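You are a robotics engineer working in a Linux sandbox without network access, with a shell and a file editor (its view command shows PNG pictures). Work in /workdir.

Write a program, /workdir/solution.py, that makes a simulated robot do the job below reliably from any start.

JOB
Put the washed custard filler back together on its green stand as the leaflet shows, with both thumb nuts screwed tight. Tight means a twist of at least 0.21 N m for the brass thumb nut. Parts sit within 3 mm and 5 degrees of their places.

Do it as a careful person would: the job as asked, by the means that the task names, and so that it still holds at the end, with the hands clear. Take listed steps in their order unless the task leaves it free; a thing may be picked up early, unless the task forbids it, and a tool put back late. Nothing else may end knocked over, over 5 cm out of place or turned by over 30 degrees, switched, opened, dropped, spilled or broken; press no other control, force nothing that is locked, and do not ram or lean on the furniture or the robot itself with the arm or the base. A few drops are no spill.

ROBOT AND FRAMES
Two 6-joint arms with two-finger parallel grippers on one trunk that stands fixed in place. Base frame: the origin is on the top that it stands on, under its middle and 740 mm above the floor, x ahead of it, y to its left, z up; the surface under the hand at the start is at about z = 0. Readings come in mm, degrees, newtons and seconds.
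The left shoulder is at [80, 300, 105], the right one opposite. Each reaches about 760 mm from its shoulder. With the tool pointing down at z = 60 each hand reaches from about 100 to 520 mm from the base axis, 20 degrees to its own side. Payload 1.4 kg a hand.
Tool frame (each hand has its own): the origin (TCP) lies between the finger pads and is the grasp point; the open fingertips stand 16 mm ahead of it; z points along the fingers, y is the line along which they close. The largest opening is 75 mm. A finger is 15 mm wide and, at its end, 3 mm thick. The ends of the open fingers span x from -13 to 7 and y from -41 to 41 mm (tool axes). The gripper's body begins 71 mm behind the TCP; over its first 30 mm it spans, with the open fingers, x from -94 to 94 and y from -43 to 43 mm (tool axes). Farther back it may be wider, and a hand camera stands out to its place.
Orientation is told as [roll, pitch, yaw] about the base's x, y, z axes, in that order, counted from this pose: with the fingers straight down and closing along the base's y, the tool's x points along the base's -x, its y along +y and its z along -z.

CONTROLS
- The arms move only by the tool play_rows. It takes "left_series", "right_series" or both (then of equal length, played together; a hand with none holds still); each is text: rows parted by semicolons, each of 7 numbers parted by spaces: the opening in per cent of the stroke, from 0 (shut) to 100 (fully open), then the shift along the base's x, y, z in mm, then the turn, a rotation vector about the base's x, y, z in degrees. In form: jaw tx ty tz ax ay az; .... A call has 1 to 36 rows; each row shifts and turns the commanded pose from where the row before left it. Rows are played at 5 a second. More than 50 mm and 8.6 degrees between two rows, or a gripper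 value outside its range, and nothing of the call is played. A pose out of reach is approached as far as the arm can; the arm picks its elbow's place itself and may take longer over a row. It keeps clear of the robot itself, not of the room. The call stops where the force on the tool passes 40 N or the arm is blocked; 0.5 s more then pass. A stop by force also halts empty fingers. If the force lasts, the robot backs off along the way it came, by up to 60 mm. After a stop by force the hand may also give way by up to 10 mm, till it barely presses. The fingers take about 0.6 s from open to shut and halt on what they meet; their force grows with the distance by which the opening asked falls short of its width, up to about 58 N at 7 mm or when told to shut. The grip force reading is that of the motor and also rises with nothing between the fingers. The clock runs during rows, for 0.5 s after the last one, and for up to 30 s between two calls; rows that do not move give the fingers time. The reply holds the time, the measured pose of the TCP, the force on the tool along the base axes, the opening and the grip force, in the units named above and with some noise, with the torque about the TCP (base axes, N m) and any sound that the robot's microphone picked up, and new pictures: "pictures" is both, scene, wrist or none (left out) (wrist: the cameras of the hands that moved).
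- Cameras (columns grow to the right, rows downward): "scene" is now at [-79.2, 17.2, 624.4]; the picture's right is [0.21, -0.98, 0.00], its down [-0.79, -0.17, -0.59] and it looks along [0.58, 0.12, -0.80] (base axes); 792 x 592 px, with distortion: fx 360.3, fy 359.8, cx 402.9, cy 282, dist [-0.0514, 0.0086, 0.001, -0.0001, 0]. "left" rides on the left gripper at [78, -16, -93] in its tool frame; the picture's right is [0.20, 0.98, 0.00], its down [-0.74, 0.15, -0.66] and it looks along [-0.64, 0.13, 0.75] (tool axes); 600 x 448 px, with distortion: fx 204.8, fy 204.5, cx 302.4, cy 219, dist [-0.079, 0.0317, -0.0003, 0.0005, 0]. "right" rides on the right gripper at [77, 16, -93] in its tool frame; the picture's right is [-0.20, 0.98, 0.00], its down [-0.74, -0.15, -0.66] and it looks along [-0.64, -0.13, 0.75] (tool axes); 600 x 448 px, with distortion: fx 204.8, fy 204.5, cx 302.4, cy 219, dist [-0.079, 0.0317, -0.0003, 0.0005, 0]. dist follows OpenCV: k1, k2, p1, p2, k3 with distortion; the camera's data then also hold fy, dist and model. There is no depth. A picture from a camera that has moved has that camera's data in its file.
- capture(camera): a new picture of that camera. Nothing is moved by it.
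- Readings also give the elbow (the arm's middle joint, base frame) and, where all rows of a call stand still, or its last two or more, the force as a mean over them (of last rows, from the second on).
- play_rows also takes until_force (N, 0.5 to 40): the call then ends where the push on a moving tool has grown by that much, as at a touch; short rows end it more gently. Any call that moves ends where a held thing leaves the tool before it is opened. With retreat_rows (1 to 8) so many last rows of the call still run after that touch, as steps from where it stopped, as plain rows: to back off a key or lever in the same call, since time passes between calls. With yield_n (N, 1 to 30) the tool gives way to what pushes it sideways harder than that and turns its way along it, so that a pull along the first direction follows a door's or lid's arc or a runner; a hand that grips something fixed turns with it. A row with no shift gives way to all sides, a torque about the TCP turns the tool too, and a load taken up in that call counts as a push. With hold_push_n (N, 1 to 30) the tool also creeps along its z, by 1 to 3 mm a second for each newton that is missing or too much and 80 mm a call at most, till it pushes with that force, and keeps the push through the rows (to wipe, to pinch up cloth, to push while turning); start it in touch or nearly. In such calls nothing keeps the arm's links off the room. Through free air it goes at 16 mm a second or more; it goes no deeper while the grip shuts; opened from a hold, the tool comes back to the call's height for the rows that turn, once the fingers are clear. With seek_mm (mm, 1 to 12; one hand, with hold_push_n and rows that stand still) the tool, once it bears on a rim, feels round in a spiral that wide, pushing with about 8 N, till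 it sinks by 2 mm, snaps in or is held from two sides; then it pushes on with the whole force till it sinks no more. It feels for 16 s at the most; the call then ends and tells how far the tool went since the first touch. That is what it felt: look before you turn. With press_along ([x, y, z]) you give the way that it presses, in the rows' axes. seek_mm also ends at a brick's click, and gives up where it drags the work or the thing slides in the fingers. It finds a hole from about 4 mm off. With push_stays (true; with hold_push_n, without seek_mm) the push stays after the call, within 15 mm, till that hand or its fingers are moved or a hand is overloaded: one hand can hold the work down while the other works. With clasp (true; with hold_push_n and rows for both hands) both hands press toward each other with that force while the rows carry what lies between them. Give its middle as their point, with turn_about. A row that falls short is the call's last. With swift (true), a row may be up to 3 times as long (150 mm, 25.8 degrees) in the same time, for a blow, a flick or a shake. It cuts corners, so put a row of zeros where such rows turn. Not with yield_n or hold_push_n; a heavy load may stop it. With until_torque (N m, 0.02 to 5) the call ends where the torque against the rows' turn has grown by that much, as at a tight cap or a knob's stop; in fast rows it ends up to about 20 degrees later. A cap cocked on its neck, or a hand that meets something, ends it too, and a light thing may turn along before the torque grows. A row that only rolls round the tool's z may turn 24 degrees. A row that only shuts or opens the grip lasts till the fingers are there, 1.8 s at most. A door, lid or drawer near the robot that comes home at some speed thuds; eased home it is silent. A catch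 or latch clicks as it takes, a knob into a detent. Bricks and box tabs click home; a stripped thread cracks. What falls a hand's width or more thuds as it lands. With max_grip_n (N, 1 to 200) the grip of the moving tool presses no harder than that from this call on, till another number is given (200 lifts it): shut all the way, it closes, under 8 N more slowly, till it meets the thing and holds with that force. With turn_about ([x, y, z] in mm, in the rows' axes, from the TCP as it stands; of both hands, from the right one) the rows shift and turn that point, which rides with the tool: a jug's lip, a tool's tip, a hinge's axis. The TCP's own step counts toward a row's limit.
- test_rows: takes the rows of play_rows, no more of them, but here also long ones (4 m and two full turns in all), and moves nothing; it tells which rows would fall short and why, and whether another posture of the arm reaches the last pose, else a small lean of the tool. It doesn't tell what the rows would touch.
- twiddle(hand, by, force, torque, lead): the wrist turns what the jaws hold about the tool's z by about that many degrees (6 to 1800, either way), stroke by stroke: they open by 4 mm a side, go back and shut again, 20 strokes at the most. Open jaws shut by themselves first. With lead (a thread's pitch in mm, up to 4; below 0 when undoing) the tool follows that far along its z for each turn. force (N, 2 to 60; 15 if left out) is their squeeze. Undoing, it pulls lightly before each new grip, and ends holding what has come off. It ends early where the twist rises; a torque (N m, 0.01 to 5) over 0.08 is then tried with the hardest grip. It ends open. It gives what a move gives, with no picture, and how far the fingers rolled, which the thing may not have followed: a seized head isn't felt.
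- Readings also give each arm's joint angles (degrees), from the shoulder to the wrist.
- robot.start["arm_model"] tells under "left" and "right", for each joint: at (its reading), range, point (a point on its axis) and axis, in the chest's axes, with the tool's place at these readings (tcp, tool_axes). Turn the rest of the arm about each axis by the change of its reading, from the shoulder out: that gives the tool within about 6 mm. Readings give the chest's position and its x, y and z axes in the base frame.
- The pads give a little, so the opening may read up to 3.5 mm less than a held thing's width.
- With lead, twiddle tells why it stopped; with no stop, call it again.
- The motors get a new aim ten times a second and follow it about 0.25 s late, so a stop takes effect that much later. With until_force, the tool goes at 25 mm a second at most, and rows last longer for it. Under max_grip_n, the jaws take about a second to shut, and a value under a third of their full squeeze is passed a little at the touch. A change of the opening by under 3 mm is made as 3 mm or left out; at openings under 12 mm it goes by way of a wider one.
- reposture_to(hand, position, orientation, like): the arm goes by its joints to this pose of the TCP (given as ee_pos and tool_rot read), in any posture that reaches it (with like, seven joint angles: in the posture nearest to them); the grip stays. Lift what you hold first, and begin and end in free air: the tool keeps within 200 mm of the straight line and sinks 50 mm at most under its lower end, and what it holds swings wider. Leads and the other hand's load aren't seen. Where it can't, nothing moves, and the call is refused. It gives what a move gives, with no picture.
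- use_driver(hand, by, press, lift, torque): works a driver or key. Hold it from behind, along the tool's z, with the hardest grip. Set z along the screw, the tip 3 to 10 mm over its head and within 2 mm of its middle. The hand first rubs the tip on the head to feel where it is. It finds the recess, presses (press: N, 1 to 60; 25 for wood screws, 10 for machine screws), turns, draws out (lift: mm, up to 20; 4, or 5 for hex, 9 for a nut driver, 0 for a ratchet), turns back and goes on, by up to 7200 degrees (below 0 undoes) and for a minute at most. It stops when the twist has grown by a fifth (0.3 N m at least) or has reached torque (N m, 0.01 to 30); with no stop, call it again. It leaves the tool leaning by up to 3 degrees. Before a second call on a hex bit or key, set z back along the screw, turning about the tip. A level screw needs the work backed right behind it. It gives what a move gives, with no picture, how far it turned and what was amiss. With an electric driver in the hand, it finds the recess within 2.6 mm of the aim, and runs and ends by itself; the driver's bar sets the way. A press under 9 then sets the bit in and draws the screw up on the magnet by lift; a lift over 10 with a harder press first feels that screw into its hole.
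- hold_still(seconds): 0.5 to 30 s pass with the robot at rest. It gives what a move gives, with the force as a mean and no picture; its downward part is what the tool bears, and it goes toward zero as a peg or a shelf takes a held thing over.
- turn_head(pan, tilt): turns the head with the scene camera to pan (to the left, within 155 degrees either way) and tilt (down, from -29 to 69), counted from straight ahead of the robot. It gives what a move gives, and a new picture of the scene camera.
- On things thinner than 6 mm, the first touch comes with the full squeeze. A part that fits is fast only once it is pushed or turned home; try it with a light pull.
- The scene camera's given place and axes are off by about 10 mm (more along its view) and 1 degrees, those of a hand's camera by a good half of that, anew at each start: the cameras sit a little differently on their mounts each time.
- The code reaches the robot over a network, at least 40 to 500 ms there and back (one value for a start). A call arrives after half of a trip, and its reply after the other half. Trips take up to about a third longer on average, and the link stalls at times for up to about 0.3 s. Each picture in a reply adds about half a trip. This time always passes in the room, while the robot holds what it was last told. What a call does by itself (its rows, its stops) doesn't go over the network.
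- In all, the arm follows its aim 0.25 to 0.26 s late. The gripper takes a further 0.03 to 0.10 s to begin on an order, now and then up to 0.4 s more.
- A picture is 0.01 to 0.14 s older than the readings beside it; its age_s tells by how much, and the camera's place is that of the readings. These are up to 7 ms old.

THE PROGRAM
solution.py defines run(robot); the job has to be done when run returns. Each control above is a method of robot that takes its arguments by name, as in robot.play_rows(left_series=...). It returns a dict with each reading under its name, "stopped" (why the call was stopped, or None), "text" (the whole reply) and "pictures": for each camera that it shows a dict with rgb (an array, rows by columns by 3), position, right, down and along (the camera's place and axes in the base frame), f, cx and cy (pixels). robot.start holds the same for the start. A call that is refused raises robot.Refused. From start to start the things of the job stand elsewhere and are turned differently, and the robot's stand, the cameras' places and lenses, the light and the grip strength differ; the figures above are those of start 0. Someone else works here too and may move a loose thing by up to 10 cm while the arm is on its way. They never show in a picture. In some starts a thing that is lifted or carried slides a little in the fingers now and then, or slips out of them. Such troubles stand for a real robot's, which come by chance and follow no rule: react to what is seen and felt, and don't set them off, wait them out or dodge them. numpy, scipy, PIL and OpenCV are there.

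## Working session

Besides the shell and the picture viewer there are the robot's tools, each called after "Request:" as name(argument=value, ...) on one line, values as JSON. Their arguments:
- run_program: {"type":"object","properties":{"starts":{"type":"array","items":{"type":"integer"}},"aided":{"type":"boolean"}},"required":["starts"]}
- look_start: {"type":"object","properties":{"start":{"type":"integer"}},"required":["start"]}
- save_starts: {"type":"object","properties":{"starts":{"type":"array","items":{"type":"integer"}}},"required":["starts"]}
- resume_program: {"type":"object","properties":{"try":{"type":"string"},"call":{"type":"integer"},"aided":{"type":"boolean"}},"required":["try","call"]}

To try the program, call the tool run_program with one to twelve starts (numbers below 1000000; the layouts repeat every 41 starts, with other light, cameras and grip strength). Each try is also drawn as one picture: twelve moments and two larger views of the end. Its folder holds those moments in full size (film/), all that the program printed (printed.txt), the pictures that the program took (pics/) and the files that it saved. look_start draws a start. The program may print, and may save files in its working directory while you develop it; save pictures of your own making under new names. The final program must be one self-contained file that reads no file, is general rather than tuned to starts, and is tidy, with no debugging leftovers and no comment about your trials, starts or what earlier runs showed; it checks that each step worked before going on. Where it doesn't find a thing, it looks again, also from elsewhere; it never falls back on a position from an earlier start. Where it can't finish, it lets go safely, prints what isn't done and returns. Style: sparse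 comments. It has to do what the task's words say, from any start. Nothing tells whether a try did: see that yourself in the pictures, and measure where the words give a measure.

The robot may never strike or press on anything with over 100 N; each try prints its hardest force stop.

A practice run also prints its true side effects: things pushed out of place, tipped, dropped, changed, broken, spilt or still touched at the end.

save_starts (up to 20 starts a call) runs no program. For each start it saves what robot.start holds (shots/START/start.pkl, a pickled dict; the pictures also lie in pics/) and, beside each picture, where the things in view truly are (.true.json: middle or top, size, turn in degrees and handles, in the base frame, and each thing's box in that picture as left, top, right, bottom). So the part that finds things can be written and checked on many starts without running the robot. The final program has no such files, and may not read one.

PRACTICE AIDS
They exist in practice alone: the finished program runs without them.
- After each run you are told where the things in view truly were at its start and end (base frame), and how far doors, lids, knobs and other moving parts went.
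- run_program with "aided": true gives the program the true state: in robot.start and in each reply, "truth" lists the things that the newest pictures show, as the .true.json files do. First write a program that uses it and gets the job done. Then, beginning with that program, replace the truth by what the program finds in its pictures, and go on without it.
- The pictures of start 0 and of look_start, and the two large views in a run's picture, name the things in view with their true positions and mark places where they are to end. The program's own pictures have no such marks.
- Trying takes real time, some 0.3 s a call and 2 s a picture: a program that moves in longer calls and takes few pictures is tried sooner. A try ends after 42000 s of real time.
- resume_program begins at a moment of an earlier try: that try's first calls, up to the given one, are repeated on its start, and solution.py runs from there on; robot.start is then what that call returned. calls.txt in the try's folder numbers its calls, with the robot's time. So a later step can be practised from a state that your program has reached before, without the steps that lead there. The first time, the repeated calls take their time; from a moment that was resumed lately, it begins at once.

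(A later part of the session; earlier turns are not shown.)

Request:
run_program(starts=[2074,2075,2076,2077,2078,2079,2080,2081,2082,2083,2084,2085])

```text
start 2074: the program ran to its end; ended at 1549 s after 652 calls; force stops 0; side effects: none; picture: runs/094_start2074/film.png
truly, at the start (base frame, mm): custard filler stand middle [361.0, 2.0, 84.0], turned -93.0 degrees; white nozzle middle [637.0, 302.0, 26.0], turned -59.0 degrees; white nozzle middle [149.0, 311.0, 26.0], turned 28.0 degrees; white nozzle middle [538.0, -42.0, 26.0], turned -48.0 degrees; blue gasket middle [305.0, -310.0, 18.0], turned -90.0 degrees; red valve middle [295.0, 370.0, 42.0], turned -90.0 degrees; red valve middle [295.0, 300.0, 42.0], turned -90.0 degrees; red valve middle [295.0, 230.0, 42.0], turned -90.0 degrees; amber barrel middle [485.0, 448.0, 31.0], turned 160.0 degrees; amber barrel middle [249.0, 122.0, 31.0], turned -169.0 degrees; amber barrel middle [252.0, 482.0, 31.0], turned -137.0 degrees; clamp plate middle [395.0, -310.0, 19.0], turned -90.0 degrees; wooden push bar middle [475.0, -310.0, 25.0], turned -90.0 degrees; black piston middle [582.0, -260.0, 44.0], turned -122.0 degrees; black piston middle [510.0, 69.0, 44.0], turned -154.0 degrees; black piston middle [469.0, -74.0, 44.0], turned 136.0 degrees
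truly, at the end (base frame, mm): custard filler stand middle [361.0, 2.0, 84.0], turned -93.0 degrees; blue gasket middle [360.0, 1.0, 82.0], turned 87.0 degrees; amber barrel middle [361.0, 2.0, 115.0], turned 96.0 degrees; amber barrel middle [364.0, 78.0, 115.0], turned -172.0 degrees; amber barrel middle [356.0, -75.0, 115.0], turned 100.0 degrees; clamp plate middle [361.0, 2.0, 149.0], turned 87.0 degrees; wooden push bar middle [360.0, 2.0, 197.0], turned 87.0 degrees; black piston middle [360.0, 2.0, 162.0], turned -80.0 degrees; black piston middle [364.0, 78.0, 163.0], turned -127.0 degrees; black piston middle [356.0, -75.0, 163.0], turned 118.0 degrees; brass thumb nut middle [368.0, 123.0, 160.0], turned 127.0 degrees; brass thumb nut middle [354.0, -120.0, 160.0], turned 97.0 degrees
The filler is together and both nuts are tight.

start 2075: the program ran to its end; ended at 1581 s after 614 calls; force stops 0; side effects: none; picture: runs/094_start2075/film.png
truly, at the start (base frame, mm): custard filler stand middle [357.0, 221.0, 84.0], turned -88.0 degrees; white nozzle middle [505.0, 367.0, 26.0], turned 16.0 degrees; white nozzle middle [345.0, 660.0, 26.0], turned 9.0 degrees; white nozzle middle [140.0, 536.0, 26.0], turned -102.0 degrees; blue gasket middle [305.0, -110.0, 18.0], turned -90.0 degrees; red valve middle [295.0, 570.0, 42.0], turned -90.0 degrees; red valve middle [295.0, 500.0, 42.0], turned -90.0 degrees; red valve middle [295.0, 430.0, 42.0], turned -90.0 degrees; amber barrel middle [88.0, 461.0, 31.0], turned 169.0 degrees; amber barrel middle [467.0, 448.0, 31.0], turned -39.0 degrees; amber barrel middle [224.0, 327.0, 31.0], turned 86.0 degrees; clamp plate middle [395.0, -110.0, 19.0], turned -90.0 degrees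; wooden push bar middle [483.0, -61.0, 25.0], turned -110.0 degrees; black piston middle [517.0, 213.0, 44.0], turned -104.0 degrees; black piston middle [224.0, 52.0, 44.0], turned 103.0 degrees; black piston middle [494.0, 107.0, 44.0], turned 166.0 degrees
truly, at the end (base frame, mm): custard filler stand middle [357.0, 221.0, 84.0], turned -88.0 degrees; blue gasket middle [357.0, 221.0, 82.0], turned -88.0 degrees; amber barrel middle [354.0, 297.0, 115.0], turned 6.0 degrees; amber barrel middle [358.0, 145.0, 115.0], turned -126.0 degrees; amber barrel middle [356.0, 220.0, 115.0], turned 13.0 degrees; clamp plate middle [357.0, 221.0, 149.0], turned -88.0 degrees; wooden push bar middle [356.0, 220.0, 197.0], turned -89.0 degrees; black piston middle [356.0, 220.0, 162.0], turned -72.0 degrees; black piston middle [358.0, 145.0, 162.0], turned 136.0 degrees; black piston middle [354.0, 296.0, 162.0], turned -131.0 degrees; brass thumb nut middle [353.0, 343.0, 160.0], turned -88.0 degrees; brass thumb nut middle [360.0, 99.0, 160.0], turned 83.0 degrees
the plate is not in the fingers
The filler is together and both nuts are tight.

start 2076: the program ran to its end; ended at 1663 s after 719 calls; force stops 0; side effects: none; picture: runs/094_start2076/film.png
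truly, at the start (base frame, mm): custard filler stand middle [308.0, -51.0, 84.0], turned -91.0 degrees; white nozzle middle [541.0, 368.0, 26.0], turned 20.0 degrees; white nozzle middle [392.0, 319.0, 26.0], turned -116.0 degrees; white nozzle middle [205.0, -37.0, 26.0], turned -47.0 degrees; blue gasket middle [255.0, -360.0, 18.0], turned -90.0 degrees; red valve middle [245.0, 320.0, 42.0], turned -90.0 degrees; red valve middle [245.0, 250.0, 42.0], turned -90.0 degrees; red valve middle [245.0, 180.0, 42.0], turned -90.0 degrees; amber barrel middle [395.0, 220.0, 31.0], turned 26.0 degrees; amber barrel middle [469.0, 30.0, 31.0], turned 161.0 degrees; amber barrel middle [94.0, 83.0, 31.0], turned 166.0 degrees; clamp plate middle [345.0, -360.0, 19.0], turned -90.0 degrees; wooden push bar middle [485.0, -422.0, 9.0], turned 21.0 degrees; black piston middle [419.0, 117.0, 44.0], turned -176.0 degrees; black piston middle [436.0, -209.0, 44.0], turned 98.0 degrees; black piston middle [179.0, -197.0, 44.0], turned 84.0 degrees
truly, at the end (base frame, mm): custard filler stand middle [308.0, -51.0, 84.0], turned -91.0 degrees; blue gasket middle [308.0, -51.0, 82.0], turned 89.0 degrees; amber barrel middle [308.0, -52.0, 115.0], turned -20.0 degrees; amber barrel middle [306.0, -126.0, 115.0], turned 150.0 degrees; amber barrel middle [308.0, 25.0, 115.0], turned 180.0 degrees; clamp plate middle [308.0, -52.0, 149.0], turned -91.0 degrees; wooden push bar middle [307.0, -51.0, 197.0], turned 89.0 degrees; black piston middle [308.0, 25.0, 162.0], turned 168.0 degrees; black piston middle [308.0, -52.0, 162.0], turned 125.0 degrees; black piston middle [306.0, -127.0, 162.0], turned 113.0 degrees; brass thumb nut middle [310.0, 71.0, 160.0], turned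 -91.0 degrees; brass thumb nut middle [305.0, -173.0, 160.0], turned 82.0 degrees
the barrel is not in the fingers
the plate is not in the fingers
the nut is not in the fingers
The filler is together and both nuts are tight.

start 2077: the program ran to its end; ended at 2104 s after 763 calls; force stops 0; side effects: none; picture: runs/094_start2077/film.png
truly, at the start (base frame, mm): custard filler stand middle [350.0, 176.0, 84.0], turned -86.0 degrees; white nozzle middle [469.0, 379.0, 26.0], turned 167.0 degrees; white nozzle middle [77.0, 434.0, 13.0], turned 176.0 degrees; white nozzle middle [225.0, 123.0, 26.0], turned -74.0 degrees; blue gasket middle [255.0, -160.0, 18.0], turned -90.0 degrees; red valve middle [245.0, 520.0, 42.0], turned -90.0 degrees; red valve middle [245.0, 450.0, 42.0], turned -90.0 degrees; red valve middle [245.0, 380.0, 42.0], turned -90.0 degrees; amber barrel middle [84.0, 560.0, 31.0], turned 110.0 degrees; amber barrel middle [276.0, 633.0, 31.0], turned 39.0 degrees; amber barrel middle [136.0, 180.0, 31.0], turned 174.0 degrees; clamp plate middle [345.0, -160.0, 19.0], turned -90.0 degrees; wooden push bar middle [515.0, -188.0, 17.0], turned 143.0 degrees; black piston middle [497.0, 78.0, 44.0], turned -107.0 degrees; black piston middle [442.0, -38.0, 44.0], turned -113.0 degrees; brass thumb nut middle [460.0, 139.0, 9.0], turned -29.0 degrees
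truly, at the end (base frame, mm): custard filler stand middle [350.0, 176.0, 84.0], turned -86.0 degrees; blue gasket middle [350.0, 176.0, 82.0], turned -86.0 degrees; amber barrel middle [349.0, 177.0, 115.0], turned 1.0 degrees; amber barrel middle [355.0, 101.0, 115.0], turned -78.0 degrees; amber barrel middle [345.0, 251.0, 115.0], turned 152.0 degrees; clamp plate middle [349.0, 176.0, 149.0], turned -86.0 degrees; wooden push bar middle [349.0, 176.0, 197.0], turned 94.0 degrees; black piston middle [354.0, 101.0, 162.0], turned -83.0 degrees; black piston middle [349.0, 176.0, 162.0], turned -37.0 degrees; black piston middle [344.0, 251.0, 162.0], turned -94.0 degrees; brass thumb nut middle [342.0, 298.0, 160.0], turned 21.0 degrees; brass thumb nut middle [358.0, 54.0, 160.0], turned -105.0 degrees
the piston is not in the fingers
the bar is not in its place
The filler is together and both nuts are tight.

start 2078: the program ran to its end; ended at 1488 s after 561 calls; force stops 0; side effects: none; picture: runs/094_start2078/film.png
truly, at the start (base frame, mm): custard filler stand middle [350.0, 248.0, 84.0], turned -82.0 degrees; white nozzle middle [415.0, 648.0, 26.0], turned 111.0 degrees; white nozzle middle [494.0, 217.0, 26.0], turned 55.0 degrees; white nozzle middle [137.0, 608.0, 26.0], turned 0.0 degrees; blue gasket middle [255.0, -60.0, 18.0], turned -90.0 degrees; red valve middle [245.0, 620.0, 42.0], turned -90.0 degrees; red valve middle [245.0, 550.0, 42.0], turned -90.0 degrees; red valve middle [245.0, 480.0, 42.0], turned -90.0 degrees; amber barrel middle [75.0, 534.0, 31.0], turned -139.0 degrees; amber barrel middle [491.0, 514.0, 31.0], turned 44.0 degrees; amber barrel middle [377.0, 451.0, 31.0], turned -1.0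 degrees; clamp plate middle [345.0, -60.0, 19.0], turned -90.0 degrees; wooden push bar middle [488.0, -133.0, 9.0], turned 94.0 degrees; black piston middle [481.0, 387.0, 44.0], turned 85.0 degrees; black piston middle [466.0, 140.0, 44.0], turned 7.0 degrees; black piston middle [486.0, 53.0, 44.0], turned -35.0 degrees
truly, at the end (base frame, mm): custard filler stand middle [350.0, 248.0, 84.0], turned -82.0 degrees; blue gasket middle [349.0, 248.0, 82.0], turned -82.0 degrees; amber barrel middle [338.0, 324.0, 115.0], turned 108.0 degrees; amber barrel middle [360.0, 173.0, 115.0], turned -37.0 degrees; amber barrel middle [350.0, 249.0, 115.0], turned -38.0 degrees; clamp plate middle [350.0, 248.0, 149.0], turned -82.0 degrees; wooden push bar middle [349.0, 247.0, 197.0], turned 98.0 degrees; black piston middle [349.0, 248.0, 162.0], turned 107.0 degrees; black piston middle [359.0, 173.0, 163.0], turned 60.0 degrees; black piston middle [338.0, 323.0, 162.0], turned -9.0 degrees; brass thumb nut middle [367.0, 127.0, 160.0], turned -97.0 degrees; brass thumb nut middle [332.0, 369.0, 160.0], turned -45.0 degrees
The filler is together and both nuts are tight.

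start 2079: the program ran to its end; ended at 1632 s after 580 calls; force stops 0; side effects: none; picture: runs/094_start2079/film.png
truly, at the start (base frame, mm): custard filler stand middle [393.0, 17.0, 84.0], turned -91.0 degrees; white nozzle middle [382.0, 474.0, 26.0], turned 48.0 degrees; white nozzle middle [547.0, 94.0, 26.0], turned -180.0 degrees; white nozzle middle [224.0, -31.0, 26.0], turned 14.0 degrees; blue gasket middle [305.0, -310.0, 18.0], turned -90.0 degrees; red valve middle [295.0, 370.0, 42.0], turned -90.0 degrees; red valve middle [295.0, 300.0, 42.0], turned -90.0 degrees; red valve middle [295.0, 230.0, 42.0], turned -90.0 degrees; amber barrel middle [453.0, 217.0, 31.0], turned -173.0 degrees; amber barrel middle [220.0, 452.0, 31.0], turned 21.0 degrees; amber barrel middle [206.0, 281.0, 31.0], turned 101.0 degrees; clamp plate middle [395.0, -310.0, 19.0], turned -90.0 degrees; wooden push bar middle [581.0, -288.0, 9.0], turned 22.0 degrees; black piston middle [230.0, 92.0, 44.0], turned -85.0 degrees; black piston middle [431.0, 297.0, 44.0], turned 97.0 degrees; black piston middle [524.0, -117.0, 44.0], turned 149.0 degrees
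truly, at the end (base frame, mm): custard filler stand middle [393.0, 17.0, 84.0], turned -91.0 degrees; blue gasket middle [392.0, 17.0, 82.0], turned -91.0 degrees; amber barrel middle [392.0, 18.0, 115.0], turned 156.0 degrees; amber barrel middle [391.0, -59.0, 115.0], turned -100.0 degrees; amber barrel middle [393.0, 93.0, 115.0], turned 25.0 degrees; clamp plate middle [392.0, 18.0, 149.0], turned 89.0 degrees; wooden push bar middle [392.0, 18.0, 197.0], turned 89.0 degrees; black piston middle [393.0, 93.0, 163.0], turned -71.0 degrees; black piston middle [392.0, 18.0, 162.0], turned 51.0 degrees; black piston middle [391.0, -59.0, 162.0], turned 147.0 degrees; brass thumb nut middle [395.0, 139.0, 160.0], turned -104.0 degrees; brass thumb nut middle [390.0, -105.0, 160.0], turned -119.0 degrees
the left hand has nowhere to look from
The filler is together and both nuts are tight.

start 2080: the program ran to its end; ended at 1412 s after 623 calls; force stops 0; side effects: none; picture: runs/094_start2080/film.png
truly, at the start (base frame, mm): custard filler stand middle [344.0, 6.0, 84.0], turned -83.0 degrees; white nozzle middle [446.0, 398.0, 26.0], turned -68.0 degrees; white nozzle middle [199.0, 29.0, 26.0], turned 56.0 degrees; white nozzle middle [74.0, 63.0, 26.0], turned 2.0 degrees; blue gasket middle [255.0, -310.0, 18.0], turned -90.0 degrees; red valve middle [245.0, 370.0, 42.0], turned -90.0 degrees; red valve middle [245.0, 300.0, 42.0], turned -90.0 degrees; red valve middle [245.0, 230.0, 42.0], turned -90.0 degrees; amber barrel middle [353.0, 244.0, 31.0], turned 158.0 degrees; amber barrel middle [392.0, 491.0, 31.0], turned -57.0 degrees; amber barrel middle [598.0, 305.0, 31.0], turned -18.0 degrees; clamp plate middle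 [345.0, -310.0, 19.0], turned -90.0 degrees; wooden push bar middle [195.0, -204.0, 9.0], turned -87.0 degrees; black piston middle [469.0, 128.0, 44.0], turned 99.0 degrees; black piston middle [452.0, 256.0, 44.0], turned 36.0 degrees; black piston middle [160.0, 170.0, 44.0], turned 100.0 degrees
truly, at the end (base frame, mm): custard filler stand middle [344.0, 6.0, 84.0], turned -83.0 degrees; blue gasket middle [343.0, 6.0, 82.0], turned 97.0 degrees; amber barrel middle [344.0, 7.0, 115.0], turned 105.0 degrees; amber barrel middle [334.0, 81.0, 115.0], turned -65.0 degrees; amber barrel middle [353.0, -69.0, 115.0], turned -70.0 degrees; clamp plate middle [344.0, 5.0, 149.0], turned 97.0 degrees; wooden push bar middle [343.0, 7.0, 197.0], turned -82.0 degrees; black piston middle [343.0, 7.0, 162.0], turned 78.0 degrees; black piston middle [334.0, 82.0, 162.0], turned 0.0 degrees; black piston middle [353.0, -69.0, 162.0], turned 48.0 degrees; brass thumb nut middle [360.0, -115.0, 160.0], turned -46.0 degrees; brass thumb nut middle [328.0, 127.0, 160.0], turned 66.0 degrees
The filler is together and both nuts are tight.

start 2081: the program ran to its end; ended at 1524 s after 578 calls; force stops 0; side effects: none; picture: runs/094_start2081/film.png
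truly, at the start (base frame, mm): custard filler stand middle [313.0, -18.0, 84.0], turned -88.0 degrees; white nozzle middle [418.0, 130.0, 26.0], turned -141.0 degrees; white nozzle middle [249.0, 400.0, 26.0], turned 89.0 degrees; white nozzle middle [421.0, -138.0, 26.0], turned -85.0 degrees; blue gasket middle [255.0, -360.0, 18.0], turned -90.0 degrees; red valve middle [245.0, 320.0, 42.0], turned -90.0 degrees; red valve middle [245.0, 250.0, 42.0], turned -90.0 degrees; red valve middle [245.0, 180.0, 42.0], turned -90.0 degrees; amber barrel middle [388.0, 324.0, 31.0], turned 35.0 degrees; amber barrel middle [185.0, 141.0, 31.0], turned 110.0 degrees; amber barrel middle [540.0, 223.0, 31.0], turned 6.0 degrees; clamp plate middle [345.0, -360.0, 19.0], turned -90.0 degrees; wooden push bar middle [498.0, -387.0, 18.0], turned 126.0 degrees; black piston middle [362.0, 210.0, 44.0], turned 163.0 degrees; black piston middle [167.0, 27.0, 44.0], turned 98.0 degrees; black piston middle [75.0, -92.0, 44.0], turned 100.0 degrees
truly, at the end (base frame, mm): custard filler stand middle [313.0, -18.0, 84.0], turned -88.0 degrees; blue gasket middle [313.0, -18.0, 82.0], turned 92.0 degrees; amber barrel middle [310.0, 59.0, 115.0], turned -10.0 degrees; amber barrel middle [314.0, -94.0, 115.0], turned 96.0 degrees; amber barrel middle [312.0, -18.0, 115.0], turned -24.0 degrees; clamp plate middle [313.0, -18.0, 149.0], turned 91.0 degrees; wooden push bar middle [313.0, -18.0, 197.0], turned -88.0 degrees; black piston middle [310.0, 58.0, 163.0], turned 133.0 degrees; black piston middle [314.0, -94.0, 162.0], turned 69.0 degrees; black piston middle [312.0, -18.0, 162.0], turned 86.0 degrees; brass thumb nut middle [309.0, 104.0, 160.0], turned 179.0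 degrees; brass thumb nut middle [316.0, -140.0, 160.0], turned -62.0 degrees
The filler is together and both nuts are tight.

start 2082: the program ran to its end; ended at 1898 s after 658 calls; force stops 0; side effects: none; picture: runs/094_start2082/film.png
truly, at the start (base frame, mm): custard filler stand middle [379.0, -110.0, 84.0], turned -90.0 degrees; white nozzle middle [267.0, 369.0, 26.0], turned -140.0 degrees; white nozzle middle [451.0, 371.0, 26.0], turned -109.0 degrees; white nozzle middle [155.0, 202.0, 26.0], turned 114.0 degrees; blue gasket middle [305.0, -410.0, 18.0], turned -90.0 degrees; red valve middle [295.0, 270.0, 42.0], turned -90.0 degrees; red valve middle [295.0, 200.0, 42.0], turned -90.0 degrees; red valve middle [295.0, 130.0, 42.0], turned -90.0 degrees; amber barrel middle [62.0, 122.0, 31.0], turned -125.0 degrees; amber barrel middle [228.0, 35.0, 31.0], turned 49.0 degrees; amber barrel middle [476.0, 190.0, 31.0], turned -88.0 degrees; clamp plate middle [395.0, -410.0, 19.0], turned -90.0 degrees; wooden push bar middle [485.0, -383.0, 25.0], turned 100.0 degrees; black piston middle [539.0, -123.0, 44.0], turned 4.0 degrees; black piston middle [472.0, 79.0, 44.0], turned -9.0 degrees; black piston middle [234.0, -236.0, 44.0], turned -123.0 degrees
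truly, at the end (base frame, mm): custard filler stand middle [379.0, -110.0, 84.0], turned -90.0 degrees; blue gasket middle [379.0, -110.0, 82.0], turned 90.0 degrees; amber barrel middle [379.0, -110.0, 115.0], turned 160.0 degrees; amber barrel middle [378.0, -185.0, 115.0], turned 34.0 degrees; amber barrel middle [380.0, -33.0, 115.0], turned -134.0 degrees; clamp plate middle [379.0, -109.0, 149.0], turned 90.0 degrees; wooden push bar middle [379.0, -109.0, 197.0], turned -90.0 degrees; black piston middle [378.0, -110.0, 162.0], turned -27.0 degrees; black piston middle [380.0, -34.0, 162.0], turned -24.0 degrees; black piston middle [378.0, -185.0, 162.0], turned -93.0 degrees; brass thumb nut middle [378.0, -232.0, 160.0], turned 86.0 degrees; brass thumb nut middle [379.0, 12.0, 160.0], turned -36.0 degrees
The filler is together and both nuts are tight.

start 2083: the program ran to its end; ended at 1573 s after 589 calls; force stops 0; side effects: none; picture: runs/094_start2083/film.png
truly, at the start (base frame, mm): custard filler stand middle [356.0, 5.0, 84.0], turned -90.0 degrees; white nozzle middle [479.0, 115.0, 26.0], turned 150.0 degrees; white nozzle middle [241.0, -70.0, 26.0], turned -92.0 degrees; white nozzle middle [172.0, 328.0, 26.0], turned -50.0 degrees; blue gasket middle [305.0, -310.0, 18.0], turned -90.0 degrees; red valve middle [295.0, 370.0, 42.0], turned -90.0 degrees; red valve middle [295.0, 300.0, 42.0], turned -90.0 degrees; red valve middle [295.0, 230.0, 42.0], turned -90.0 degrees; amber barrel middle [487.0, 419.0, 31.0], turned -180.0 degrees; amber barrel middle [173.0, 423.0, 31.0], turned -105.0 degrees; amber barrel middle [426.0, 341.0, 31.0], turned 40.0 degrees; clamp plate middle [395.0, -310.0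, 19.0], turned -90.0 degrees; wooden push bar middle [516.0, -296.0, 9.0], turned 88.0 degrees; black piston middle [478.0, 41.0, 44.0], turned 152.0 degrees; black piston middle [144.0, 54.0, 44.0], turned 32.0 degrees; black piston middle [185.0, -261.0, 44.0], turned -110.0 degrees
truly, at the end (base frame, mm): custard filler stand middle [357.0, 5.0, 84.0], turned -90.0 degrees; blue gasket middle [356.0, 6.0, 82.0], turned 90.0 degrees; amber barrel middle [357.0, 6.0, 115.0], turned 135.0 degrees; amber barrel middle [357.0, -70.0, 115.0], turned 105.0 degrees; amber barrel middle [357.0, 81.0, 115.0], turned -5.0 degrees; clamp plate middle [357.0, 6.0, 149.0], turned 90.0 degrees; wooden push bar middle [356.0, 6.0, 197.0], turned 90.0 degrees; black piston middle [357.0, 82.0, 162.0], turned -163.0 degrees; black piston middle [356.0, -70.0, 162.0], turned -14.0 degrees; black piston middle [356.0, 6.0, 162.0], turned -20.0 degrees; brass thumb nut middle [357.0, 127.0, 160.0], turned 126.0 degrees; brass thumb nut middle [356.0, -117.0, 160.0], turned -173.0 degrees
the right hand has met something
The filler is together and both nuts are tight.

start 2084: the program ran to its end; ended at 1480 s after 576 calls; force stops 0; side effects: none; picture: runs/094_start2084/film.png
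truly, at the start (base frame, mm): custard filler stand middle [339.0, 217.0, 84.0], turned -91.0 degrees; white nozzle middle [146.0, 457.0, 26.0], turned 162.0 degrees; white nozzle middle [118.0, 539.0, 26.0], turned -27.0 degrees; white nozzle middle [505.0, 90.0, 26.0], turned 111.0 degrees; blue gasket middle [305.0, -110.0, 18.0], turned -90.0 degrees; red valve middle [295.0, 570.0, 42.0], turned -90.0 degrees; red valve middle [295.0, 500.0, 42.0], turned -90.0 degrees; red valve middle [295.0, 430.0, 42.0], turned -90.0 degrees; amber barrel middle [633.0, 531.0, 31.0], turned -41.0 degrees; amber barrel middle [441.0, 595.0, 31.0], turned 130.0 degrees; amber barrel middle [457.0, 425.0, 31.0], turned -121.0 degrees; clamp plate middle [395.0, -110.0, 19.0], turned -90.0 degrees; wooden push bar middle [541.0, -153.0, 20.0], turned 180.0 degrees; black piston middle [475.0, 243.0, 44.0], turned -124.0 degrees; black piston middle [127.0, 105.0, 44.0], turned 148.0 degrees; black piston middle [235.0, 178.0, 44.0], turned 113.0 degrees
truly, at the end (base frame, mm): custard filler stand middle [339.0, 217.0, 84.0], turned -91.0 degrees; blue gasket middle [339.0, 218.0, 82.0], turned -91.0 degrees; amber barrel middle [338.0, 141.0, 115.0], turned -83.0 degrees; amber barrel middle [338.0, 218.0, 115.0], turned 34.0 degrees; amber barrel middle [340.0, 293.0, 115.0], turned 179.0 degrees; clamp plate middle [339.0, 217.0, 149.0], turned -91.0 degrees; wooden push bar middle [339.0, 217.0, 197.0], turned -91.0 degrees; black piston middle [340.0, 293.0, 163.0], turned -169.0 degrees; black piston middle [338.0, 141.0, 162.0], turned 163.0 degrees; black piston middle [338.0, 217.0, 162.0], turned 107.0 degrees; brass thumb nut middle [337.0, 95.0, 160.0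], turned -14.0 degrees; brass thumb nut middle [341.0, 339.0, 160.0], turned -142.0 degrees
the piston is not in the fingers
The filler is together and both nuts are tight.

start 2085: the program ran to its end; ended at 1600 s after 405 calls; force stops 0; side effects: none; picture: runs/094_start2085/film.png
truly, at the start (base frame, mm): custard filler stand middle [387.0, 113.0, 84.0], turned -87.0 degrees; white nozzle middle [413.0, 584.0, 26.0], turned 176.0 degrees; white nozzle middle [224.0, 82.0, 26.0], turned 118.0 degrees; blue gasket middle [305.0, -210.0, 18.0], turned -90.0 degrees; red valve middle [295.0, 470.0, 42.0], turned -90.0 degrees; red valve middle [295.0, 400.0, 42.0], turned -90.0 degrees; red valve middle [295.0, 330.0, 42.0], turned -90.0 degrees; amber barrel middle [532.0, 211.0, 31.0], turned -162.0 degrees; amber barrel middle [493.0, 98.0, 31.0], turned 80.0 degrees; amber barrel middle [216.0, 320.0, 31.0], turned 110.0 degrees; clamp plate middle [395.0, -210.0, 19.0], turned -90.0 degrees; wooden push bar middle [468.0, -288.0, 22.0], turned 90.0 degrees; black piston middle [539.0, 312.0, 44.0], turned -39.0 degrees; black piston middle [191.0, 229.0, 44.0], turned 134.0 degrees; black piston middle [523.0, 32.0, 44.0], turned 101.0 degrees; brass thumb nut middle [277.0, -21.0, 9.0], turned 74.0 degrees
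truly, at the end (base frame, mm): custard filler stand middle [387.0, 113.0, 84.0], turned -87.0 degrees; blue gasket middle [387.0, 113.0, 82.0], turned -87.0 degrees; amber barrel middle [386.0, 113.0, 115.0], turned -173.0 degrees; amber barrel middle [392.0, 37.0, 115.0], turned 114.0 degrees; amber barrel middle [382.0, 188.0, 115.0], turned 24.0 degrees; clamp plate middle [387.0, 112.0, 149.0], turned -87.0 degrees; wooden push bar middle [324.0, -208.0, 25.0], turned -89.0 degrees; black piston middle [539.0, 312.0, 44.0], turned -39.0 degrees; black piston middle [191.0, 229.0, 44.0], turned 134.0 degrees; black piston middle [523.0, 32.0, 44.0], turned 101.0 degrees; brass thumb nut middle [380.0, 235.0, 168.0], turned 123.0 degrees; brass thumb nut middle [410.0, 115.0, 17.0], turned -78.0 degrees
the plate is not in the fingers
the nut is not in the fingers
no way to bring the nut
a nut is not to be found
no way to bring the nut
a nut is not to be found
a nut is not to be found
Giving up: too many tries have failed
Not done: 1 x nut not in place, 3 x piston not in place, 1 x bar not in place, nuts not tight
```

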